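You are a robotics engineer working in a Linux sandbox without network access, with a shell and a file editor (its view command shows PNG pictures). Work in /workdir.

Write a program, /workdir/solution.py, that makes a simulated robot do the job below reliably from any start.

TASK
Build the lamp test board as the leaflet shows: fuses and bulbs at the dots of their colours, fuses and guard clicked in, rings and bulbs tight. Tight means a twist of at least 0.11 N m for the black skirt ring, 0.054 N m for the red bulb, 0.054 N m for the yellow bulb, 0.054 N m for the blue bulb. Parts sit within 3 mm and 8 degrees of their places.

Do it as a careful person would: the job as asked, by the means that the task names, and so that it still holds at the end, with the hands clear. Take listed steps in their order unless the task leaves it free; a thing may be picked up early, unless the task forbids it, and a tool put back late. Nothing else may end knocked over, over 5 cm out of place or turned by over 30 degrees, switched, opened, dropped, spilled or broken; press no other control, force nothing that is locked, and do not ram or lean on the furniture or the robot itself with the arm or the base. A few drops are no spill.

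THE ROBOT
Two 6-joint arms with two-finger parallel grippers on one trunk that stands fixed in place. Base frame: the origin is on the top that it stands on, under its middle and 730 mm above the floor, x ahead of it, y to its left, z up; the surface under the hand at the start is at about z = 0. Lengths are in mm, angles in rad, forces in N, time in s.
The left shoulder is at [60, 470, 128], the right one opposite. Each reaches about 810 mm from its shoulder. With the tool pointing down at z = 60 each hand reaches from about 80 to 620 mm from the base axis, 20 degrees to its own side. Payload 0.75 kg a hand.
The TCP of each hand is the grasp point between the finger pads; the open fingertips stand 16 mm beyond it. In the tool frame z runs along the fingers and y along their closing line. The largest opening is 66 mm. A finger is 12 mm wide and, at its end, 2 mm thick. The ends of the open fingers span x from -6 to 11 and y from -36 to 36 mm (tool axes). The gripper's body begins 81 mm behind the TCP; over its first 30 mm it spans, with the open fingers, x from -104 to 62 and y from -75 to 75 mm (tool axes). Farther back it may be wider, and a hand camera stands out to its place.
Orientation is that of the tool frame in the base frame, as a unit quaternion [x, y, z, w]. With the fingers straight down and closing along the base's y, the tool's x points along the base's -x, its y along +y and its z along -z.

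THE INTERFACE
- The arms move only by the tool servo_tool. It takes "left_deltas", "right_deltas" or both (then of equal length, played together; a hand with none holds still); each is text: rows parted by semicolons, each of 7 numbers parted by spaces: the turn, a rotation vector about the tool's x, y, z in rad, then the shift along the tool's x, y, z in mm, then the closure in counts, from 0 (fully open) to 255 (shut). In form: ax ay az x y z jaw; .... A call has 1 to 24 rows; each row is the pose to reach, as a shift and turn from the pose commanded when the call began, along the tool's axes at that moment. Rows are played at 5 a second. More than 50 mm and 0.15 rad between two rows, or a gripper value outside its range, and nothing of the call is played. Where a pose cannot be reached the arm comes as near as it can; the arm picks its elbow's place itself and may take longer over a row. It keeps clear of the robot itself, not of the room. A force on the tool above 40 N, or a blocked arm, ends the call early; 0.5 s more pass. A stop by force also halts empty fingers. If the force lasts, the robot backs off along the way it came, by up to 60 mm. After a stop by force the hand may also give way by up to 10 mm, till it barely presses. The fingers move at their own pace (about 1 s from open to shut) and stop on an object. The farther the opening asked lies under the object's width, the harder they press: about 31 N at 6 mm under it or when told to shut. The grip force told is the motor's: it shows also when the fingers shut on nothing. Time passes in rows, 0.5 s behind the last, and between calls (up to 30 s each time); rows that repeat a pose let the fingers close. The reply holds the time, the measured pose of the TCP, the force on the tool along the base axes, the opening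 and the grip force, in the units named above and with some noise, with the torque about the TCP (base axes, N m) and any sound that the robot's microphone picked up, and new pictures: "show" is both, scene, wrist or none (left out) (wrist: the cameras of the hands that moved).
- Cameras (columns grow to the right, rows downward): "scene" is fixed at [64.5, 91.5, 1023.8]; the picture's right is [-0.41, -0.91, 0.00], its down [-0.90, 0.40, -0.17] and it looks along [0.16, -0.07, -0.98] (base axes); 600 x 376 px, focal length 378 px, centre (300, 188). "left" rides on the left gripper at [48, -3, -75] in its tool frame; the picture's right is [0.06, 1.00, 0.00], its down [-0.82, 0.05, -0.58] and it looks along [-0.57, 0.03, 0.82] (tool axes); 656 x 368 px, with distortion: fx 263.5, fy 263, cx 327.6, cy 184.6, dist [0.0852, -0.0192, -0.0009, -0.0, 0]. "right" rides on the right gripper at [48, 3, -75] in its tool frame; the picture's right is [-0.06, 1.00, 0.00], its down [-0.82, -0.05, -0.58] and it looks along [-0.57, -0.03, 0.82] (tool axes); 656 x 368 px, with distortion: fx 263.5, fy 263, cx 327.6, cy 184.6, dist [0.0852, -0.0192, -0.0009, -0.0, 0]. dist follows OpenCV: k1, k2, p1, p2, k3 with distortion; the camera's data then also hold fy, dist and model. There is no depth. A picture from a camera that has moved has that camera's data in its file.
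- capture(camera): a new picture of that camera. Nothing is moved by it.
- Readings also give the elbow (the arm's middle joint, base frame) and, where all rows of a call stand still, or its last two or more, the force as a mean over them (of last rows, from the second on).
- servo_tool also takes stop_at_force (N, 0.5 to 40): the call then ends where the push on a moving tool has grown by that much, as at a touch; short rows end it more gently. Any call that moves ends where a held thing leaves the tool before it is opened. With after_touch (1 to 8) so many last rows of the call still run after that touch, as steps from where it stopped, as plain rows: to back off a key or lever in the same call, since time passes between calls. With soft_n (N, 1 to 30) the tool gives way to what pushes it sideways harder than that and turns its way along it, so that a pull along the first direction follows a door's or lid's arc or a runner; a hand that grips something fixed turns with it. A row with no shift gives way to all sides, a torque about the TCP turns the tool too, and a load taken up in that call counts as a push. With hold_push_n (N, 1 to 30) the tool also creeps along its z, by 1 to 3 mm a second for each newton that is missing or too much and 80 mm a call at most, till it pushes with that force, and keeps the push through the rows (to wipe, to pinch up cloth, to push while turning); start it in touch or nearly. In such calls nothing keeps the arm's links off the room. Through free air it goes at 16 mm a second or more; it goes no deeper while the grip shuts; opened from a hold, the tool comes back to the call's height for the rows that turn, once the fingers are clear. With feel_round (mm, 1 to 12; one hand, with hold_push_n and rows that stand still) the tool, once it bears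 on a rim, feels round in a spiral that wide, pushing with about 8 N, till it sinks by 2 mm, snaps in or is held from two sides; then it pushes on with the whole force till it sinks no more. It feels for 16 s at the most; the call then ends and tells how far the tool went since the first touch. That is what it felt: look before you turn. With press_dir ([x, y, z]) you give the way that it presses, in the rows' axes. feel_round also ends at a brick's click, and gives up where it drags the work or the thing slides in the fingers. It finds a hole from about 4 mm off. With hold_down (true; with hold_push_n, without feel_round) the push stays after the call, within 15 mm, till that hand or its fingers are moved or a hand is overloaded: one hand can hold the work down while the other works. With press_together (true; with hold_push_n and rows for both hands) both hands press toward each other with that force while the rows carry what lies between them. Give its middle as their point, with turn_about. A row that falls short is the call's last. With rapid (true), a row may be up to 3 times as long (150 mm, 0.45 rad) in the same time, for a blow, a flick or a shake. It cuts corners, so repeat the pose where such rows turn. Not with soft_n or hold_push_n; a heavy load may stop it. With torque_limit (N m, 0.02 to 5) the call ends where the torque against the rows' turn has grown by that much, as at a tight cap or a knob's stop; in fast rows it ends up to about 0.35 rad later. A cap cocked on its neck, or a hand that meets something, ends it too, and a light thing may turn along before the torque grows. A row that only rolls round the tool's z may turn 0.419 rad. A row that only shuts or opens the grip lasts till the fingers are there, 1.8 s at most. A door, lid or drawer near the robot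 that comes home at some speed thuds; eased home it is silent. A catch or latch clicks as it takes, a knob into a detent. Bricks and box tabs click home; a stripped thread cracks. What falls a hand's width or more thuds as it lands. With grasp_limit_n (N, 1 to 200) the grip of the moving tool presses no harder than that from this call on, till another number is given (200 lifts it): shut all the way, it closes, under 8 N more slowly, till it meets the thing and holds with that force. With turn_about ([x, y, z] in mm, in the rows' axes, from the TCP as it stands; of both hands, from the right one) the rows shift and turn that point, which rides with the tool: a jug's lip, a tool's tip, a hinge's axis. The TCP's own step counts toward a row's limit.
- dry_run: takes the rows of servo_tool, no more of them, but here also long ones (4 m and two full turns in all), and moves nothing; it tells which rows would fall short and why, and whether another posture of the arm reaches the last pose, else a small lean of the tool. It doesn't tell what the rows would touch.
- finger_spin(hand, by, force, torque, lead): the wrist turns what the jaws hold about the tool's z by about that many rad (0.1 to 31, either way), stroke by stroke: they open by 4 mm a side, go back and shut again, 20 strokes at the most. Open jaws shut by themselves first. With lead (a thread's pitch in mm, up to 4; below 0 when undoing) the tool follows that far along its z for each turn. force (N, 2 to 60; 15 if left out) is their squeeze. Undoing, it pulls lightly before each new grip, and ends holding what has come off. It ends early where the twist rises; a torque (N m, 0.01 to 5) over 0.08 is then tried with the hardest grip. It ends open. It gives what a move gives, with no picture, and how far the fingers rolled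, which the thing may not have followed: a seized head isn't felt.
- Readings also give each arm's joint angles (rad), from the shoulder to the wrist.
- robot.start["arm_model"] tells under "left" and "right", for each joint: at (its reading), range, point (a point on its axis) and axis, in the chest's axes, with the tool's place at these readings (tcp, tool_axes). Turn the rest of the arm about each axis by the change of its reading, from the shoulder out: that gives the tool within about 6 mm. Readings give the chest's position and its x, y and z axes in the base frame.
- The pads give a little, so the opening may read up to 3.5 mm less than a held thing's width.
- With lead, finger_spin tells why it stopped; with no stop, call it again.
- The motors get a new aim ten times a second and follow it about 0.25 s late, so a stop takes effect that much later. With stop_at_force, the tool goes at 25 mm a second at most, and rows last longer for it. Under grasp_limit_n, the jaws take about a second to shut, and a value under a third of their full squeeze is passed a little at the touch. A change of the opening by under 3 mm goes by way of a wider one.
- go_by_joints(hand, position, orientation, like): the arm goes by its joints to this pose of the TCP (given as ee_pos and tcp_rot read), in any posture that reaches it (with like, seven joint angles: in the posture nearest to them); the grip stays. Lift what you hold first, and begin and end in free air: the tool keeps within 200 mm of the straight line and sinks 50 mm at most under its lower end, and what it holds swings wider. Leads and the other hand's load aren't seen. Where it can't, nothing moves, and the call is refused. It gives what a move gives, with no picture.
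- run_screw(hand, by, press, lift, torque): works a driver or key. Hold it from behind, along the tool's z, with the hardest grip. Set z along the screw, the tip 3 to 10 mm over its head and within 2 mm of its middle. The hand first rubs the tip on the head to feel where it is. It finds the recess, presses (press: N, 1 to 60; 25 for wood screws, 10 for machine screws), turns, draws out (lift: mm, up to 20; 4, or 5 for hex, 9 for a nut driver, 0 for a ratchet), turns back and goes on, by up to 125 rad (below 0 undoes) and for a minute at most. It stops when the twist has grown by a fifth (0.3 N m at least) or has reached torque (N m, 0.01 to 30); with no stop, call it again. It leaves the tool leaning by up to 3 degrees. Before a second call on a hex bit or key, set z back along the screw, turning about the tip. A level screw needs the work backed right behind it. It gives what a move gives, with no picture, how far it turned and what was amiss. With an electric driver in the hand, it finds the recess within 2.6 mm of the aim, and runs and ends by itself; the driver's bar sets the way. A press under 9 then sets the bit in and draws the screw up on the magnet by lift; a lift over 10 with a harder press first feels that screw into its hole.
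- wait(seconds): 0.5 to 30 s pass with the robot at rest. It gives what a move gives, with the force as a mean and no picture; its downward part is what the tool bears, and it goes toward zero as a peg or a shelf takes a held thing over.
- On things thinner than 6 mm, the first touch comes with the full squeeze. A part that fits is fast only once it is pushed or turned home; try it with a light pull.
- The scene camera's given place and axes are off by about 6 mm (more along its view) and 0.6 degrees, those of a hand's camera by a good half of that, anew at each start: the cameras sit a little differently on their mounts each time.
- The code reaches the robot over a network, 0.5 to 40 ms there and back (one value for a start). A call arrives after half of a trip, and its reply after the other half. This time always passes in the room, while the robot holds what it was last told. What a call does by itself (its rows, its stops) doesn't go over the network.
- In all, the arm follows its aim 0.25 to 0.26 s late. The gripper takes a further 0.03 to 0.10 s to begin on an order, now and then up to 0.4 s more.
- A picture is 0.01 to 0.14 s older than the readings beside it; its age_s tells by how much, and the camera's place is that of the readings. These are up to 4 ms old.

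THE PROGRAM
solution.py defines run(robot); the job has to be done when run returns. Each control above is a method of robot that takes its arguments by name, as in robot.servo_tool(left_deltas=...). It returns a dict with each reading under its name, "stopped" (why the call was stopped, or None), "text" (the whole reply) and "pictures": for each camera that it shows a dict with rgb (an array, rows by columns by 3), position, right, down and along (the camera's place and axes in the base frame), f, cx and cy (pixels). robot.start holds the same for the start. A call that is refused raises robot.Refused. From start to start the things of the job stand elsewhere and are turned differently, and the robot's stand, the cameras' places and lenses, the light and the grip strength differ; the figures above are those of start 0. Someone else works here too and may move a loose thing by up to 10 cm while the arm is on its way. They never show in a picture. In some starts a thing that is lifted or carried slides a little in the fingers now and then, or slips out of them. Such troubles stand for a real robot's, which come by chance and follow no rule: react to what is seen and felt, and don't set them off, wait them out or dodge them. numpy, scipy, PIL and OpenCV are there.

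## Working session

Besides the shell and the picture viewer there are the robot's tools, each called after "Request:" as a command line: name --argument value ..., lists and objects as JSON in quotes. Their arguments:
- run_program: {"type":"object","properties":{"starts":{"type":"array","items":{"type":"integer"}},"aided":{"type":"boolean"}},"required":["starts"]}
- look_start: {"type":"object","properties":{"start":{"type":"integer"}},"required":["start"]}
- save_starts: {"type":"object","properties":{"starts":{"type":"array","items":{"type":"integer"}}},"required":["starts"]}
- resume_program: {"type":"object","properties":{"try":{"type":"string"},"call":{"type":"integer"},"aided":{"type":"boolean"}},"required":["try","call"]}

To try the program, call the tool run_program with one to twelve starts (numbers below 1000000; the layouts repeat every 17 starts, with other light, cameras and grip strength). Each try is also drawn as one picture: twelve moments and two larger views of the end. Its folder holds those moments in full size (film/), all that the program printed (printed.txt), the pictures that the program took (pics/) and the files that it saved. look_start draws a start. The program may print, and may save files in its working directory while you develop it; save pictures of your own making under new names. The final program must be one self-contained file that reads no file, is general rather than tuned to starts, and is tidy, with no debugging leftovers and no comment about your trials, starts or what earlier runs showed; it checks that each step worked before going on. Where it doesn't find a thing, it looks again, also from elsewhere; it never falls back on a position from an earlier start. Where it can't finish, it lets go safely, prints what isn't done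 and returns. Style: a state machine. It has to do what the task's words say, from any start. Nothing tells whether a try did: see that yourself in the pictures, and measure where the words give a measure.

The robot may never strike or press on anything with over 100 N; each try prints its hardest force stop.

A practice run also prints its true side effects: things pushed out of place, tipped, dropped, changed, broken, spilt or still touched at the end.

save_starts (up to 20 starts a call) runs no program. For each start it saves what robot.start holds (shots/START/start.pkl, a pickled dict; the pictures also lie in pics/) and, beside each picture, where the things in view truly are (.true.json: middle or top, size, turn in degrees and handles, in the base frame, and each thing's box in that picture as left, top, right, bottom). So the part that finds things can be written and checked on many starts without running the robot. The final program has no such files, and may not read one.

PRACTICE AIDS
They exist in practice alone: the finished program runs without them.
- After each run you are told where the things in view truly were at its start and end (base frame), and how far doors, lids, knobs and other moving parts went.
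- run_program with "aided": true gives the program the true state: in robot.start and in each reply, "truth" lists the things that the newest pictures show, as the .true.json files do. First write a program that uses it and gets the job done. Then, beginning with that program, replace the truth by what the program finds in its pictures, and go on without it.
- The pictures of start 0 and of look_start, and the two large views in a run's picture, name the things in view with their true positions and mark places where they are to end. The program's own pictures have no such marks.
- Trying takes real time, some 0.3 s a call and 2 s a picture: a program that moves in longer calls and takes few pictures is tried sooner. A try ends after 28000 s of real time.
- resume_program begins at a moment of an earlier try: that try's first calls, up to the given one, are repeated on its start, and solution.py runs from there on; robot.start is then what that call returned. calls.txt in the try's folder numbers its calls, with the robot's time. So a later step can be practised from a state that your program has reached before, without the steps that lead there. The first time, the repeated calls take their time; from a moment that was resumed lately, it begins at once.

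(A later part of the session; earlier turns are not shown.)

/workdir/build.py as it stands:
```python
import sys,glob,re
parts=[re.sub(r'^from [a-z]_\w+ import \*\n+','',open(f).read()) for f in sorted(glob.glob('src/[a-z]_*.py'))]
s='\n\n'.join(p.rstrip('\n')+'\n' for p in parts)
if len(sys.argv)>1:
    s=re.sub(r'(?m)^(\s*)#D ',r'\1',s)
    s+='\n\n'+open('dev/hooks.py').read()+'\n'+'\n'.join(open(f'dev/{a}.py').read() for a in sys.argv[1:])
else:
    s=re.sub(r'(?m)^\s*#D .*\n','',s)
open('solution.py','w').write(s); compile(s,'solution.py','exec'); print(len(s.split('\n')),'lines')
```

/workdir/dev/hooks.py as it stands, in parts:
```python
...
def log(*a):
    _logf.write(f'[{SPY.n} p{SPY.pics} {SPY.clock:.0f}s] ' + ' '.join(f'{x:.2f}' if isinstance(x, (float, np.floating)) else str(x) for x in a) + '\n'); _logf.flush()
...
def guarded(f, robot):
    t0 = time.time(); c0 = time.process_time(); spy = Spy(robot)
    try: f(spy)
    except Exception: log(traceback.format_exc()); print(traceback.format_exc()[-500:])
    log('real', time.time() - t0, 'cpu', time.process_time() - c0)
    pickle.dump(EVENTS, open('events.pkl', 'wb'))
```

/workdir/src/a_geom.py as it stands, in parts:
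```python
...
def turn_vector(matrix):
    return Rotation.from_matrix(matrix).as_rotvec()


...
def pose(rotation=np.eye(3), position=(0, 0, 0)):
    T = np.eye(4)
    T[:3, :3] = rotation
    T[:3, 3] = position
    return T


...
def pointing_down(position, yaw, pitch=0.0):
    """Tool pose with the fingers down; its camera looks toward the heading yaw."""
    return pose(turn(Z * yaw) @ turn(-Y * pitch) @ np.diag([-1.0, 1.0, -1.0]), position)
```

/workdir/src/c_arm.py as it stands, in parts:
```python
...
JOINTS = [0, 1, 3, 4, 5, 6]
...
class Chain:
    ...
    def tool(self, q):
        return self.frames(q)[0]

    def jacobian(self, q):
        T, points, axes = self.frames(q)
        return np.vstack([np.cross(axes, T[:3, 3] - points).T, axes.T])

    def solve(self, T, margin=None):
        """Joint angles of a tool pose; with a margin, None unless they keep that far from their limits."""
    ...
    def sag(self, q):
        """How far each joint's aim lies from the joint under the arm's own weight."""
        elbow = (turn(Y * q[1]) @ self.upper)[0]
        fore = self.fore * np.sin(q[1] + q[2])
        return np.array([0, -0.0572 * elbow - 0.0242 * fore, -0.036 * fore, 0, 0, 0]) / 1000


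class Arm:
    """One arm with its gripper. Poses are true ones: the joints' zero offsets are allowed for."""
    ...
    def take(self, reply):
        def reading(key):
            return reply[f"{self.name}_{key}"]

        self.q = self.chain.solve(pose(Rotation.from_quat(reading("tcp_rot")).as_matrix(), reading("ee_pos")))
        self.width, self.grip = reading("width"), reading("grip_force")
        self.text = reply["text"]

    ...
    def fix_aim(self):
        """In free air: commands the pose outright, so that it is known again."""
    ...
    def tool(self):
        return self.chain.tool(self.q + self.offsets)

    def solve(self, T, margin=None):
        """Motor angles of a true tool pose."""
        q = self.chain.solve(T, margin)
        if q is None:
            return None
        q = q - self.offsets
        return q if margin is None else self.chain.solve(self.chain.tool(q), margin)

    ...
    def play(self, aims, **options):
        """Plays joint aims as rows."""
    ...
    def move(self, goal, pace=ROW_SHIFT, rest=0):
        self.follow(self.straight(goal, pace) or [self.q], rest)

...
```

```bash
cd /workdir; python3 - <<'E'
s=open('src/c_arm.py').read()
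s=s.replace('''        self.q = self.chain.solve(pose(Rotation.from_quat(reading("tcp_rot")).as_matrix(), reading("ee_pos")))
''','''        q = np.array(reading("joint angles"))[JOINTS]
        T, rotation = self.chain.tool(q), Rotation.from_quat(reading("tcp_rot")).as_matrix()
        miss = np.r_[reading("ee_pos") - T[:3, 3], turn_vector(rotation @ T[:3, :3].T), np.zeros(6)]
        trust = np.repeat([1 / 0.06, 1 / 0.0007, 1 / 0.0006, 1 / 0.0006], 3)
        slopes = np.vstack([self.chain.jacobian(q), np.eye(6)]) * trust[:, None]
        self.q = q + np.linalg.lstsq(slopes, miss * trust, rcond=None)[0]
''')
open('src/c_arm.py','w').write(s)
E
cat > dev/t2.py <<'E'
def main(robot):
    a=Arm(robot,'right'); b=Arm(robot,'left'); b.move(pointing_down([330,380,240],0)); a.fix_aim()
    np.set_printoptions(precision=1)
    T=pointing_down([300,-60,110],0); a.move(T); a.play([a.q+a.chain.sag(a.q)]*10)
    for kick in (0,1,2):
      for j in (0,3,4):
        q0=a.q; out=[]; p0=a.tool[:3,3]; J=a.chain.jacobian(a.q)[:3,j]; out2=[]
        for d in [1.5]*8+[-1.5]*16+[1.5]*8:
            c=a.aim+np.eye(6)[j]*d/1000
            a.play([[],[c+[0,.006,0,0,0,0]],[c+[0,0,0,0,0,.04]]][kick]+[c]); out.append((a.q-q0)[j]*1e3); out2.append((a.tool[:3,3]-p0)@J/(J@J)*1e3)
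        log(kick,j+1,' '.join('%.0f'%v for v in out)); log('  tip',' '.join('%.0f'%v for v in out2))
def run(robot): guarded(main,robot)
E
python3 build.py t2
```

```text
628 lines
```

Request:
run_program --starts '[1]' --aided true

```text
start 1: the program ran to its end; ended at 257 s after 292 calls; force stops 0; side effects: none; picture: runs/007_start1/film.png
truly, at the start (base frame, mm): wooden lamp base middle [313.0, 111.0, 17.0], turned -92.0 degrees; cream holder foot middle [65.0, 220.0, 12.0], turned -9.0 degrees; brass lamp shell middle [110.0, 14.0, 13.0], turned 120.0 degrees; cream holder foot middle [149.0, 148.0, 12.0], turned -139.0 degrees; brass lamp shell middle [346.0, -82.0, 13.0], turned -23.0 degrees; cream holder foot middle [344.0, 338.0, 12.0], turned 54.0 degrees; brass lamp shell middle [465.0, -209.0, 13.0], turned -158.0 degrees; black skirt ring middle [243.0, -95.0, 14.0], turned -177.0 degrees; red bulb middle [442.0, 168.0, 41.0], turned -89.0 degrees; red fuse middle [420.0, -68.0, 14.0], turned -87.0 degrees; black skirt ring middle [327.0, -173.0, 14.0], turned -87.0 degrees; yellow bulb middle [444.0, 108.0, 41.0], turned -89.0 degrees; yellow fuse middle [414.0, 32.0, 14.0], turned -87.0 degrees; black skirt ring middle [440.0, -141.0, 14.0], turned -83.0 degrees; blue bulb middle [463.0, 353.0, 37.0], turned -170.0 degrees; blue fuse middle [417.0, -18.0, 14.0], turned -87.0 degrees
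truly, at the end (base frame, mm): wooden lamp base middle [313.0, 111.0, 17.0], turned -92.0 degrees; cream holder foot middle [65.0, 220.0, 12.0], turned -9.0 degrees; brass lamp shell middle [110.0, 14.0, 13.0], turned 120.0 degrees; cream holder foot middle [149.0, 148.0, 12.0], turned -139.0 degrees; brass lamp shell middle [346.0, -82.0, 13.0], turned -23.0 degrees; cream holder foot middle [344.0, 338.0, 12.0], turned 54.0 degrees; brass lamp shell middle [465.0, -209.0, 13.0], turned -158.0 degrees; black skirt ring middle [243.0, -95.0, 14.0], turned -177.0 degrees; red bulb middle [442.0, 168.0, 41.0], turned -89.0 degrees; red fuse middle [420.0, -68.0, 14.0], turned -87.0 degrees; black skirt ring middle [327.0, -173.0, 14.0], turned -87.0 degrees; yellow bulb middle [444.0, 108.0, 41.0], turned -89.0 degrees; yellow fuse middle [414.0, 32.0, 14.0], turned -87.0 degrees; black skirt ring middle [440.0, -141.0, 14.0], turned -83.0 degrees; blue bulb middle [463.0, 353.0, 37.0], turned -170.0 degrees; blue fuse middle [417.0, -18.0, 14.0], turned -87.0 degrees
```

```bash
cd /workdir; cat runs/007_start1/log.txt | cut -d' ' -f4- | tr -s ' '
```

```text
0 1 0 0 0 0 4 7 7 7 7 7 7 7 7 7 6 6 6 4 2 -0 -1 -2 -5 -8 -8 -8 -8 -8 -8 -8 -7 -7
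 tip 0 0 0 0 3 5 6 8 8 8 7 7 7 7 7 5 5 3 2 -1 -1 -2 -5 -8 -8 -8 -8 -8 -8 -8 -7 -6
0 4 -0 -0 -0 -0 1 7 7 7 7 6 6 6 6 6 -2 -3 -4 -4 -4 -6 -6 -6 -6 -6 -6 -6 -6 -6 -6 -6 -6 0
 tip 0 1 6 6 13 19 19 19 20 20 20 20 20 20 10 10 10 10 10 8 7 8 8 8 7 8 8 8 8 8 8 13
0 5 -1 -1 -1 -0 -1 6 6 6 6 6 8 8 8 7 7 7 -1 -1 -1 -4 -4 -4 -6 -7 -6 -7 -7 -8 -9 -3 -3 -3
 tip 0 0 1 1 5 13 13 14 14 14 16 15 15 13 13 13 4 4 3 0 -0 -0 -3 -3 -3 -4 -4 -4 -6 1 1 1
1 1 0 0 1 3 5 6 6 6 6 6 6 7 7 7 6 6 5 2 2 2 -1 -2 -5 -6 -7 -6 -6 -6 -6 -6 -3 -3
 tip -1 -1 0 3 5 5 6 6 6 6 7 6 6 6 6 6 5 2 2 1 -2 -3 -5 -6 -7 -7 -7 -7 -6 -5 -4 -4
1 4 2 3 4 5 5 10 10 10 10 10 8 8 8 8 7 5 5 -5 -6 -5 -5 -5 -8 -11 -11 -11 -9 -9 -9 -2 -0 1
 tip 2 4 5 8 11 17 18 18 18 18 15 15 15 15 15 13 13 3 3 3 3 3 -0 -3 -3 -1 -0 -0 -0 7 8 10
1 5 -3 -3 -4 5 6 4 4 5 5 7 4 2 -2 2 2 2 -2 -5 -6 -4 -7 -9 -5 -12 -14 -10 -7 -4 -7 -7 -9 -3
 tip -3 -2 -1 8 9 7 7 11 11 13 10 8 4 7 7 6 2 -1 -1 -0 -3 -6 -4 -12 -14 -11 -6 -4 -7 -7 -7 -0
2 1 -0 0 2 2 5 6 6 6 6 6 6 6 7 7 6 4 4 1 1 -2 -3 -5 -7 -7 -8 -8 -7 -7 -8 -7 -7 -4
 tip -2 -1 -0 0 4 4 5 4 5 6 5 4 6 5 5 3 3 2 -1 -3 -4 -6 -8 -9 -9 -9 -9 -9 -9 -8 -8 -5
2 4 -0 3 -1 5 8 6 8 6 7 5 5 3 -1 4 1 -0 -4 -4 -7 -9 -10 -12 -13 -14 -11 -13 -7 -9 -4 -2 -2 2
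 tip 6 8 6 10 14 13 15 15 15 13 12 10 8 11 9 7 6 5 1 -1 -1 -4 -4 -5 -1 -4 1 0 5 7 7 10
2 5 1 3 2 3 6 5 8 12 8 12 10 6 1 -3 4 -3 1 -7 -10 -10 -5 -8 -7 -6 -11 -14 -6 -7 -5 -7 -5 1
 tip 1 3 2 3 7 5 10 13 11 16 14 9 4 -0 7 -0 4 -5 -9 -9 -5 -9 -8 -8 -14 -15 -7 -10 -7 -9 -6 -1
real 218.04 cpu 0.81
```

```bash
cd /workdir && ls -la . src dev tmp runs && cat build.py && cat src/a_geom.py
```

```text
.:
total 72
drwxr-xr-x  9 agent agent  4096 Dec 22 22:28 .
drwxr-xr-x 22 root  root   4096 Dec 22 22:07 ..
-rw-r--r--  1 agent agent   491 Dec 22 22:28 build.py
drwxr-xr-x  2 agent agent  4096 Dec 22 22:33 dev
drwxr-xr-x  2 agent agent  4096 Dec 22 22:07 pics
drwxr-xr-x 19 agent agent  4096 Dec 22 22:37 runs
drwxr-xr-x 19 agent agent  4096 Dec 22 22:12 shots
-rw-r--r--  1 agent agent 27317 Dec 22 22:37 solution.py
drwxr-xr-x  2 agent agent  4096 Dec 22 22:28 src
drwxr-xr-x  3 agent agent  4096 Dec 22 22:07 start0
drwxr-xr-x  2 agent agent  4096 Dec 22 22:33 tmp

dev:
total 20
drwxr-xr-x 2 agent agent 4096 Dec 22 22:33 .
drwxr-xr-x 9 agent agent 4096 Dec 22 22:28 ..
-rw-r--r-- 1 agent agent 1557 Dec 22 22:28 hooks.py
-rw-r--r-- 1 agent agent 1865 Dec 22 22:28 t1.py
-rw-r--r-- 1 agent agent  735 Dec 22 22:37 t2.py

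runs:
total 76
drwxr-xr-x 19 agent agent 4096 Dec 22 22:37 .
drwxr-xr-x  9 agent agent 4096 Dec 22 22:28 ..
drwxr-xr-x  3 agent agent 4096 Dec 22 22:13 002_start1
drwxr-xr-x  4 agent agent 4096 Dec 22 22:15 003_start0
drwxr-xr-x  4 agent agent 4096 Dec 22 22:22 004_start0
drwxr-xr-x  4 agent agent 4096 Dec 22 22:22 004_start11
drwxr-xr-x  4 agent agent 4096 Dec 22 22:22 004_start17
drwxr-xr-x  4 agent agent 4096 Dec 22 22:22 004_start28
drwxr-xr-x  4 agent agent 4096 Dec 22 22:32 005_start1
drwxr-xr-x  4 agent agent 4096 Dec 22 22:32 005_start10
drwxr-xr-x  4 agent agent 4096 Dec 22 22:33 005_start12
drwxr-xr-x  4 agent agent 4096 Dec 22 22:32 005_start13
drwxr-xr-x  4 agent agent 4096 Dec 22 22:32 005_start16
drwxr-xr-x  4 agent agent 4096 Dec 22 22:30 005_start2
drwxr-xr-x  4 agent agent 4096 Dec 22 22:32 005_start6
drwxr-xr-x  4 agent agent 4096 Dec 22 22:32 005_start7
drwxr-xr-x  4 agent agent 4096 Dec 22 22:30 005_start8
drwxr-xr-x  4 agent agent 4096 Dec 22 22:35 006_start1
drwxr-xr-x  4 agent agent 4096 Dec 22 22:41 007_start1

src:
total 40
drwxr-xr-x 2 agent agent  4096 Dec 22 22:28 .
drwxr-xr-x 9 agent agent  4096 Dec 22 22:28 ..
-rw-r--r-- 1 agent agent  1930 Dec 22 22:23 a_geom.py
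-rw-r--r-- 1 agent agent 11618 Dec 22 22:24 b_view.py
-rw-r--r-- 1 agent agent  9531 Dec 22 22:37 c_arm.py
-rw-r--r-- 1 agent agent  2002 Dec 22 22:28 d_fingers.py

tmp:
total 3384
drwxr-xr-x 2 agent agent    4096 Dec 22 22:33 .
drwxr-xr-x 9 agent agent    4096 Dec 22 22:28 ..
-rw-r--r-- 1 agent agent  704143 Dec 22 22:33 a.png
-rw-r--r-- 1 agent agent 1821015 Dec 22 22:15 b.png
-rw-r--r-- 1 agent agent    1512 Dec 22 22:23 ba.py
-rw-r--r-- 1 agent agent    3827 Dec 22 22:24 ba2.py
-rw-r--r-- 1 agent agent    5094 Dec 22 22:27 fing.py
-rw-r--r-- 1 agent agent    2377 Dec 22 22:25 kerr.py
-rw-r--r-- 1 agent agent    1134 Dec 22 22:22 kin.py
-rw-r--r-- 1 agent agent     861 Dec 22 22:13 mont.py
-rw-r--r-- 1 agent agent  899835 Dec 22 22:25 poses.pkl
import sys,glob,re
parts=[re.sub(r'^from [a-z]_\w+ import \*\n+','',open(f).read()) for f in sorted(glob.glob('src/[a-z]_*.py'))]
s='\n\n'.join(p.rstrip('\n')+'\n' for p in parts)
if len(sys.argv)>1:
    s=re.sub(r'(?m)^(\s*)#D ',r'\1',s)
    s+='\n\n'+open('dev/hooks.py').read()+'\n'+'\n'.join(open(f'dev/{a}.py').read() for a in sys.argv[1:])
else:
    s=re.sub(r'(?m)^\s*#D .*\n','',s)
open('solution.py','w').write(s); compile(s,'solution.py','exec'); print(len(s.split('\n')),'lines')
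import cv2
import numpy as np
from scipy.spatial.transform import Rotation

# ---------------------------------------------------------------- geometry

X, Y, Z = np.eye(3)


def unit(v):
    v = np.asarray(v, float)
    return v / np.maximum(np.linalg.norm(v, axis=-1, keepdims=True), 1e-12)


def length(v):
    return float(np.linalg.norm(v))


def turn(vector):
    """Rotation matrix of a rotation vector."""
    return cv2.Rodrigues(np.asarray(vector, float))[0]


def turn_vector(matrix):
    return Rotation.from_matrix(matrix).as_rotvec()


def turn_onto(a, b):
    """The least rotation that takes the direction a to the direction b."""
    axis = np.cross(a, b)
    return turn(unit(axis) * np.arctan2(length(axis), np.dot(a, b)))


def wrap(angle, period=2 * np.pi):
    return (angle + period / 2) % period - period / 2


def pose(rotation=np.eye(3), position=(0, 0, 0)):
    T = np.eye(4)
    T[:3, :3] = rotation
    T[:3, 3] = position
    return T


def shift(x, y, z):
    return pose(position=(x, y, z))


def spin(angle):
    return pose(turn(Z * angle))


def inverse(T):
    return pose(T[:3, :3].T, -T[:3, :3].T @ T[:3, 3])


def apply(T, points):
    return np.asarray(points, float) @ T[:3, :3].T + T[:3, 3]


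def step_pose(step):
    """Pose of six numbers: a shift and a rotation vector."""
    return pose(turn(step[3:]), step[:3])


def pose_step(T):
    return np.r_[T[:3, 3], turn_vector(T[:3, :3])]


def heading(direction):
    return float(np.arctan2(direction[1], direction[0]))


def level(angle):
    """The level unit vector with this heading."""
    return np.array([np.cos(angle), np.sin(angle), 0.0])


def tilt(T):
    return float(np.arccos(np.clip(T[2, 2], -1, 1)))


def pointing_down(position, yaw, pitch=0.0):
    """Tool pose with the fingers down; its camera looks toward the heading yaw."""
    return pose(turn(Z * yaw) @ turn(-Y * pitch) @ np.diag([-1.0, 1.0, -1.0]), position)
```

```bash
cd /workdir && cat src/b_view.py src/c_arm.py
```

```text
from a_geom import *

# ---------------------------------------------------------------- pictures

BRIGHT = np.array([1.0, 1.0, 1.0]) / 3 ** 0.5
ANY = np.zeros(3)


class View:
    """A picture, its lens, the pose of its camera and what is hidden in it."""

    def __init__(self, picture):
        self.rgb = np.asarray(picture["rgb"], np.uint8)
        self.rows, self.columns = self.rgb.shape[:2]
        self.focal = np.array([picture["f"], picture.get("fy", picture["f"])], float)
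        self.centre = np.array([picture["cx"], picture["cy"]], float) - 0.5
        self.dist = np.array(picture.get("dist", np.zeros(5)), float)
        axes = np.c_[picture["right"], picture["down"], picture["along"]]
        self.told = pose(Rotation.from_matrix(axes).as_matrix(), picture["position"])
        self.camera = self.told
        smooth = cv2.GaussianBlur(self.rgb.astype(np.float32), (0, 0), 0.6)
        self.tone = np.sqrt(smooth + 8.0)
        self.hidden = np.zeros((self.rows, self.columns), np.uint8)

    def image_of(self, local):
        """Pixels of points given in the camera's axes."""
        depth = np.maximum(local[..., 2], 1.0)
        x = np.clip(local[..., 0] / depth, -1.7, 1.7)
        y = np.clip(local[..., 1] / depth, -1.1, 1.1)
        k1, k2, p1, p2, k3 = self.dist
        r2 = x * x + y * y
        scale = 1 + r2 * (k1 + r2 * (k2 + r2 * k3))
        u = x * scale + 2 * p1 * x * y + p2 * (r2 + 2 * x * x)
        v = y * scale + p1 * (r2 + 2 * y * y) + 2 * p2 * x * y
        return np.stack([u, v], -1) * self.focal + self.centre

    def project(self, points):
        return self.image_of(apply(inverse(self.camera), points))

    def local_rays(self, pixels):
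        flat = ((np.asarray(pixels, float) - self.centre) / self.focal).reshape(-1, 1, 2)
        flat = cv2.undistortPoints(flat, np.eye(3), self.dist).reshape(-1, 2)
        return unit(np.c_[flat, np.ones(len(flat))]).reshape(np.shape(pixels)[:-1] + (3,))

    def rays(self, pixels):
        return self.local_rays(pixels) @ self.camera[:3, :3].T

    def on_level(self, pixels, height):
        """Where the pixels' rays meet the level plane at this height."""
        rays, eye = self.rays(pixels), self.camera[:3, 3]
        return eye + rays * ((height - eye[2]) / np.minimum(rays[..., 2:], -0.02))

    def sample(self, image, pixels, how=cv2.INTER_LINEAR):
        flat = np.asarray(pixels, np.float32).reshape(-1, 2)
        count = len(flat)
        grid = np.resize(flat, (count // 1024 + 1, min(max(count, 1), 1024), 2))
        values = cv2.remap(image, grid, None, how, borderMode=cv2.BORDER_REPLICATE)
        values = values.reshape((-1,) + image.shape[2:])[:count]
        return values.reshape(np.shape(pixels)[:-1] + image.shape[2:])

    def shows(self, pixels, hidden=None):
        u, v = pixels[..., 0], pixels[..., 1]
        inside = (u > 2) & (v > 2) & (u < self.columns - 3) & (v < self.rows - 3)
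        mask = self.hidden if hidden is None else hidden
        return inside & (self.sample(mask, pixels, cv2.INTER_NEAREST) == 0)

    def cover(self, mask, local, grow=2):
        """Marks the convex body with these corners (camera axes) in a mask."""
        if local[:, 2].max() < 5:
            return
        flat = (local[:, :2] / np.maximum(local[:, 2:], 2.0)).astype(np.float32)
        frame = np.float32([[-1.5, -0.9], [1.5, -0.9], [1.5, 0.9], [-1.5, 0.9]])
        area, hull = cv2.intersectConvexConvex(cv2.convexHull(flat * 500), frame * 500)
        if area <= 0:
            return
        hull = hull.reshape(-1, 2) / 500
        share = np.linspace(0, 1, 8, endpoint=False)[None, :, None]
        rim = (hull[:, None] * (1 - share) + np.roll(hull, -1, 0)[:, None] * share).reshape(-1, 2)
        outline = np.round(self.image_of(np.c_[rim, np.ones(len(rim))])).astype(np.int32)
        cv2.fillPoly(mask, [outline], 1)
        if grow:
            cv2.polylines(mask, [outline], True, 1, 2 * grow)


class Edges:
    """Points on edges: place, direction, the side that is 'inside' and the colour change toward it."""

    def __init__(self, points, along, inward, change=ANY, weight=1.0):
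        self.points = np.asarray(points, float).reshape(-1, 3)
        self.along = np.broadcast_to(along, self.points.shape)
        self.inward = np.broadcast_to(inward, self.points.shape)
        self.change = np.broadcast_to(change, self.points.shape)
        self.weight = np.broadcast_to(weight, len(self.points))

    def fields(self):
        return self.points, self.along, self.inward, self.change, self.weight

    def __len__(self):
        return len(self.points)

    def __getitem__(self, keep):
        return Edges(*(field[keep] for field in self.fields()))

    def moved(self, T):
        R = T[:3, :3]
        return Edges(apply(T, self.points), self.along @ R.T, self.inward @ R.T, self.change, self.weight)


def joined(parts):
    return Edges(*(np.concatenate(field) for field in zip(*(part.fields() for part in parts))))


def line(a, b, inward, change=ANY, step=2.0, weight=1.0):
    a, b = np.asarray(a, float), np.asarray(b, float)
    count = max(1, round(length(b - a) / step))
    share = (np.arange(count)[:, None] + 0.5) / count
    return Edges(a + share * (b - a), unit(b - a), inward, change, weight)


def circle(centre, radius, change=ANY, count=32, weight=1.0, axes=(X, Y)):
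    angle = (np.arange(count)[:, None] + 0.5) * 2 * np.pi / count
    out = np.cos(angle) * axes[0] + np.sin(angle) * axes[1]
    along = np.cos(angle) * axes[1] - np.sin(angle) * axes[0]
    return Edges(np.asarray(centre, float) + radius * out, along, -out, change, weight)


def rectangle(centre, half_x, half_y, change=ANY, step=2.0, weight=1.0):
    centre = np.asarray(centre, float)
    sides = []
    for sign in (-1, 1):
        for u, v, a, b in ((X, Y, half_x, half_y), (Y, X, half_y, half_x)):
            middle = centre + sign * b * v
            sides.append(line(middle - (a - 0.7) * u, middle + (a - 0.7) * u, -sign * v, change, step, weight))
    return joined(sides)


def flanks(eye, a, b, radius, change=ANY, step=2.0, weight=1.0):
    """The two lines where a cylinder from a to b turns away from the eye."""
    a, b = np.asarray(a, float), np.asarray(b, float)
    axis = unit(b - a)
    toward = eye - a - axis * np.dot(eye - a, axis)
    cosine = min(radius / max(length(toward), 1e-6), 1.0)
    lines = []
    for sign in (-1, 1):
        out = cosine * unit(toward) + sign * np.sqrt(1 - cosine ** 2) * np.cross(axis, unit(toward))
        lines.append(line(a + radius * out, b + radius * out, -out, change, step, weight))
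    return joined(lines)[:None if cosine < 0.9 else 0]


def ball_rim(eye, centre, radius, change=ANY, count=48):
    toward = eye - np.asarray(centre, float)
    cosine = radius / length(toward)
    u = unit(np.cross(toward, [0.31, 0.57, 0.13]))
    v = np.cross(unit(toward), u)
    middle = centre + unit(toward) * radius * cosine
    return circle(middle, radius * np.sqrt(max(1 - cosine ** 2, 0.01)), change, count, axes=(u, v))


class Match:
    """The steps of colour that a picture shows across a model's edges."""

    STEP = 0.5
    FAINT = 0.09

    def __init__(self, view, edges, local, reach, hidden=None):
        seen = edges.moved(local)
        pixels = view.image_of(seen.points)
        keep = view.shows(pixels, hidden) & (seen.points[:, 2] > 10)
        self.view, self.edges, self.pixels = view, edges[keep], pixels[keep]
        seen = seen[keep]
        along = unit(view.image_of(seen.points + 0.2 * seen.along) - self.pixels)
        normal = np.c_[-along[:, 1], along[:, 0]]
        inward = view.image_of(seen.points + 0.2 * seen.inward) - self.pixels
        self.normal = normal * np.where((normal * inward).sum(1) < 0, -1, 1)[:, None]
        steps = np.arange(-reach - 1.5, reach + 1.6, self.STEP)
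        path = self.pixels[:, None] + steps[None, :, None] * self.normal[:, None]
        tone = sum(view.sample(view.tone, path + side * along[:, None]) for side in (-1.2, 0, 1.2)) / 3
        light = tone ** 2
        rise = (light[:, 3:] - light[:, :-3]) / (3 * self.STEP)
        slope = self.measure(rise)
        strength = self.measure((tone[:, 3:] - tone[:, :-3]) / (3 * self.STEP))[:, 1:-1]
        before, here, after = slope[:, :-2], slope[:, 1:-1], slope[:, 2:]
        peak = (here >= before) & (here > after) & (strength > self.FAINT)
        peak &= view.shows(path[:, 2:-3], hidden)
        bend = np.minimum(before - 2 * here + after, -1e-6)
        self.offset = steps[2:-3] + self.STEP * (0.5 + np.clip(0.5 * (before - after) / bend, -0.5, 0.5))
        self.strength = np.where(peak, strength, 0.0)

    def __len__(self):
        return len(self.pixels)

    def measure(self, rise):
        """The rise in the colour that each edge expects, or in any colour."""
        change = self.edges.change[:, None]
        return np.where(change.any(2), (rise * change).sum(2), np.linalg.norm(rise, axis=2))

    def across(self, local):
        """How far each model point has moved across its edge, in pixels."""
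        pixels = self.view.image_of(apply(local, self.edges.points))
        return ((pixels - self.pixels) * self.normal).sum(1)

    def nearest(self, across, scale):
        """For each point the miss of the likeliest step, and how much it counts."""
        miss = self.offset - across[:, None]
        merit = self.strength / (self.strength + 0.5) / (1 + (miss / scale) ** 2)
        rows, best = np.arange(len(miss)), merit.argmax(1)
        miss, merit = miss[rows, best], merit[rows, best]
        return miss, merit / (1 + (miss / scale) ** 2) * self.edges.weight

    def support(self, local):
        """The share of the model's edges that the picture confirms."""
        near = np.abs(self.offset - self.across(local)[:, None]) < 1.0
        strength = (self.strength * near).max(1)
        return float(np.average(np.minimum(strength / 0.25, 1.0), weights=self.edges.weight))


class Fit:
    """A model's pose in the camera's axes, moved till its edges lie on those of the picture.

    place(values) gives that pose; spread tells how far each value is expected to be from zero.
    """

    def __init__(self, view, edges_for, place, spread, reaches=(8, 4, 2.5), hidden=None, start=None):
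        spread = np.asarray(spread, float)
        values = np.zeros(len(spread)) if start is None else np.array(start, float)
        nudges = np.diag(np.minimum(spread, 1.0) * 1e-3)
        self.support, self.count, self.share = 0.0, 0, 0.0
        self.information = np.zeros((len(spread),) * 2)
        for reach in reaches:
            local = place(values)
            edges = edges_for(inverse(local)[:3, 3])
            match = Match(view, edges, local, reach, hidden)
            if len(match) < 8:
                break
            slopes = np.stack([match.across(place(values + d)) / d.sum() for d in nudges], 1)
            origin = values
            for scale in np.geomspace(0.6 * reach, max(0.15 * reach, 0.6), 6):
                miss, weight = match.nearest(slopes @ (values - origin), scale)
                self.information = 2.0 * (slopes.T * weight) @ slopes
                pull = 2.0 * slopes.T @ (weight * miss) - values / spread ** 2
                values = values + np.linalg.solve(self.information + np.diag(spread ** -2), pull)
        else:
            self.support = match.support(place(values))
            self.count, self.share = len(match), len(match) / len(edges)
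        self.match, self.values, self.local = match, values, place(values)
        self.covariance = np.linalg.inv(self.information + np.diag(spread ** -2))
from b_view import *

# ---------------------------------------------------------------- the arms

JOINTS = [0, 1, 3, 4, 5, 6]
OPEN = 66.0
FINGER_END = 16.0
STIFFNESS = np.array([43.0, 265.0, 227.0, 10.0, 37.0, 10.0]) * 1000  # N mm per rad
FRICTION = np.array([5.0, 12.0, 9.0, 1.5, 2.0, 4.5]) / 1000  # rad by which a moving joint trails its aim
ROW_SHIFT, ROW_TURN, ROWS_A_CALL = 40.0, 0.125, 24


class Trouble(Exception):
    """A step did not go as planned."""


class Chain:
    """The geometry of one arm."""

    def __init__(self, model, chest):
        at, points, axes = (np.array(model[key], float)[JOINTS] for key in ("at", "point", "axis"))
        self.limits = np.array(model["range"], float)[JOINTS]
        self.shoulder = points[1] + np.round(chest)
        self.sense = np.sign(axes[0, 2])
        upper = turn(-Y * at[1]) @ turn(-axes[0] * at[0]) @ (points[2] - points[1])
        self.upper = upper * [1, 0, 1]
        self.fore = length(points[4] - points[2])
        self.hand = length(model["tcp"] - points[4])

    def frames(self, q):
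        """The tool's pose, and a point on each joint's axis with that axis."""
        links = (0 * Z, self.upper, self.fore * Z, 0 * Z, 0 * Z, self.hand * Z)
        roll = self.sense * Z
        R, place, points, axes = np.eye(3), self.shoulder, [], []
        for angle, axis, link in zip(q, (roll, Y, Y, roll, Y, roll), links):
            points.append(place)
            axes.append(R @ axis)
            R = R @ turn(axis * angle)
            place = place + R @ link
        return pose(R, place), np.array(points), np.array(axes)

    def tool(self, q):
        return self.frames(q)[0]

    def jacobian(self, q):
        T, points, axes = self.frames(q)
        return np.vstack([np.cross(axes, T[:3, 3] - points).T, axes.T])

    def solve(self, T, margin=None):
        """Joint angles of a tool pose; with a margin, None unless they keep that far from their limits."""
        wrist = T[:3, 3] - self.hand * T[:3, 2] - self.shoulder
        span, upper = length(wrist), length(self.upper)
        cosine = (span ** 2 - upper ** 2 - self.fore ** 2) / (2 * upper * self.fore)
        bend = np.arccos(np.clip(cosine, -1, 1))
        crook = np.arctan2(self.upper[0], self.upper[2])
        lift = np.arctan2(self.fore * np.sin(bend), upper + self.fore * np.cos(bend))
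        waist = heading(wrist)
        shoulder = np.arctan2(length(wrist[:2]), wrist[2]) - lift - crook
        R = (turn(Z * waist) @ turn(Y * (shoulder + bend + crook))).T @ T[:3, :3]
        q = np.array([waist, shoulder, bend + crook, np.arctan2(R[1, 2], R[0, 2]),
                      np.arccos(np.clip(R[2, 2], -1, 1)), np.arctan2(R[2, 1], -R[2, 0])])
        q[[0, 3, 5]] *= self.sense
        if margin is None:
            return q
        free = np.all(q > self.limits[:, 0] + margin) and np.all(q < self.limits[:, 1] - margin)
        return q if free and bend > 0.25 + margin and q[4] > 0.2 + margin and abs(q[3]) < 1.9 else None

    def sag(self, q):
        """How far each joint's aim lies from the joint under the arm's own weight."""
        elbow = (turn(Y * q[1]) @ self.upper)[0]
        fore = self.fore * np.sin(q[1] + q[2])
        return np.array([0, -0.0572 * elbow - 0.0242 * fore, -0.036 * fore, 0, 0, 0]) / 1000


class Arm:
    """One arm with its gripper. Poses are true ones: the joints' zero offsets are allowed for."""

    def __init__(self, robot, name):
        start = robot.start
        self.robot, self.name = robot, name
        self.chain = Chain(start["arm_model"][name], start["chest position"])
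        self.offsets = np.zeros(6)
        self.jaw = OPEN
        self.take(start)
        self.told_mount = inverse(self.chain.tool(self.q)) @ View(start["pictures"][name]).told
        self.mount = self.told_mount
        self.lose_aim()

    def take(self, reply):
        def reading(key):
            return reply[f"{self.name}_{key}"]

        q = np.array(reading("joint angles"))[JOINTS]
        T, rotation = self.chain.tool(q), Rotation.from_quat(reading("tcp_rot")).as_matrix()
        miss = np.r_[reading("ee_pos") - T[:3, 3], turn_vector(rotation @ T[:3, :3].T), np.zeros(6)]
        trust = np.repeat([1 / 0.06, 1 / 0.0007, 1 / 0.0006, 1 / 0.0006], 3)
        slopes = np.vstack([self.chain.jacobian(q), np.eye(6)]) * trust[:, None]
        self.q = q + np.linalg.lstsq(slopes, miss * trust, rcond=None)[0]
        self.width, self.grip = reading("width"), reading("grip_force")
        self.text = reply["text"]

    def lose_aim(self):
        """The commanded pose is no longer known exactly."""
        self.aim = self.q + self.chain.sag(self.q)
        self.way = np.zeros(6)
        self.aim_known = False

    def fix_aim(self):
        """In free air: commands the pose outright, so that it is known again."""
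        if self.aim_known:
            return
        aim = self.q + self.chain.sag(self.q)
        T = self.chain.tool(aim)
        try:
            reply = self.robot.go_by_joints(hand=self.name, position=T[:3, 3].tolist(), like=np.insert(aim, 2, 0).tolist(),
                                            orientation=Rotation.from_matrix(T[:3, :3]).as_quat().tolist())
        except self.robot.Refused:
            return
        self.take(reply)
        self.aim, self.aim_known = aim, not reply["stopped"]

    @property
    def tool(self):
        return self.chain.tool(self.q + self.offsets)

    def solve(self, T, margin=None):
        """Motor angles of a true tool pose."""
        q = self.chain.solve(T, margin)
        if q is None:
            return None
        q = q - self.offsets
        return q if margin is None else self.chain.solve(self.chain.tool(q), margin)

    def rows(self, aims):
        origin = inverse(self.chain.tool(self.aim))
        closure = int(np.clip(round((OPEN - self.jaw) / 0.26), 0, 255))
        steps = (pose_step(origin @ self.chain.tool(aim)) for aim in aims)
        return ";".join(" ".join(f"{v:.5f}" for v in (*s[3:], *s[:3])) + f" {closure}" for s in steps)

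    def play(self, aims, **options):
        """Plays joint aims as rows."""
        rows, last = [], self.aim
        for aim in aims:
            step = pose_step(inverse(self.chain.tool(last)) @ self.chain.tool(aim))
            count = 1 + int(max(length(step[:3]) / 47, length(step[3:]) / 0.143))
            rows += [last + (aim - last) * (k + 1) / count for k in range(count)]
            last = aim
        for first in range(0, len(rows), ROWS_A_CALL):
            part = rows[first:first + ROWS_A_CALL]
            reply = self.robot.servo_tool(**{f"{self.name}_deltas": self.rows(part)}, **options)
            self.take(reply)
            self.aim = part[-1]
            if reply["stopped"]:
                self.lose_aim()
                raise Trouble(f"the {self.name} arm stopped: {reply['stopped']}")

    def follow(self, path, rest=0):
        """Takes the motors through these angles, with aims that lead by the sag and the friction."""
        lead, last, begin = self.aim - self.q - self.chain.sag(self.q), self.q, self.q
        way, aims = self.way, []
        for q in path:
            step = q - last
            toward = np.sign(step) * FRICTION * 0.85 - lead
            turning = (np.sign(step) != way) & (toward * step > 0)
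            lead = lead + np.clip(toward, *np.outer([-1, 1], np.abs(step) * np.where(turning, 12.0, 0.03)))
            way = np.where(np.sign(step) == way, way, 0)
            aims.append(q + self.chain.sag(q) + lead)
            last = q
        self.play(aims + aims[-1:] * rest)
        moved = (self.q - begin) * np.sign(step) > 0.0015
        self.way = np.where(moved & (lead * step > 0), np.sign(step), 0)

    def straight(self, goal, pace=ROW_SHIFT):
        """Motor angles on the straight way to a pose, easing in and out."""
        here = self.tool
        move = pose_step(inverse(here) @ goal)
        count = int(np.ceil(1.3 * max(length(move[:3]) / pace, length(move[3:]) / ROW_TURN)
                            + min(length(move[:3]) / 8, 2.0)))
        speed = np.minimum(np.minimum(np.arange(count) + 1, 0.6 * (count - np.arange(count))), max(count / 4, 1.5))
        return [self.solve(here @ step_pose(move * share)) for share in np.cumsum(speed) / speed.sum()]

    def move(self, goal, pace=ROW_SHIFT, rest=0):
        self.follow(self.straight(goal, pace) or [self.q], rest)

    def settle(self, goal, within=0.3, height=1.0):
        """Trims the place of the tool; the last bit sideways by the wrist, which has the least friction."""
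        for attempt in range(7):
            miss = goal[:3, 3] - self.tool[:3, 3]
            lean = length(turn_vector(goal[:3, :3] @ self.tool[:3, :3].T))
            along = miss @ goal[:3, 2]
            aside = miss - along * goal[:3, 2]
            if attempt < 3 and (length(aside) > max(1.8, within) or abs(along) > height or lean > 0.018):
                self.move(goal)
            elif length(aside) > within:
                trim = np.linalg.lstsq(self.chain.jacobian(self.q + self.offsets)[:3, 3:5], aside, rcond=0.2)[0]
                self.play([self.aim + np.r_[0, 0, 0, trim, trim[0] * -np.cos(self.q[4])]])
            else:
                return

    def push_lead(self, force):
        """The lead of the aims that makes the tool push with this force."""
        return self.chain.jacobian(self.q + self.offsets)[:3].T @ force / STIFFNESS

    def set_jaw(self, opening, **options):
        self.jaw = opening
        self.play([self.aim] * 2, **options)
```

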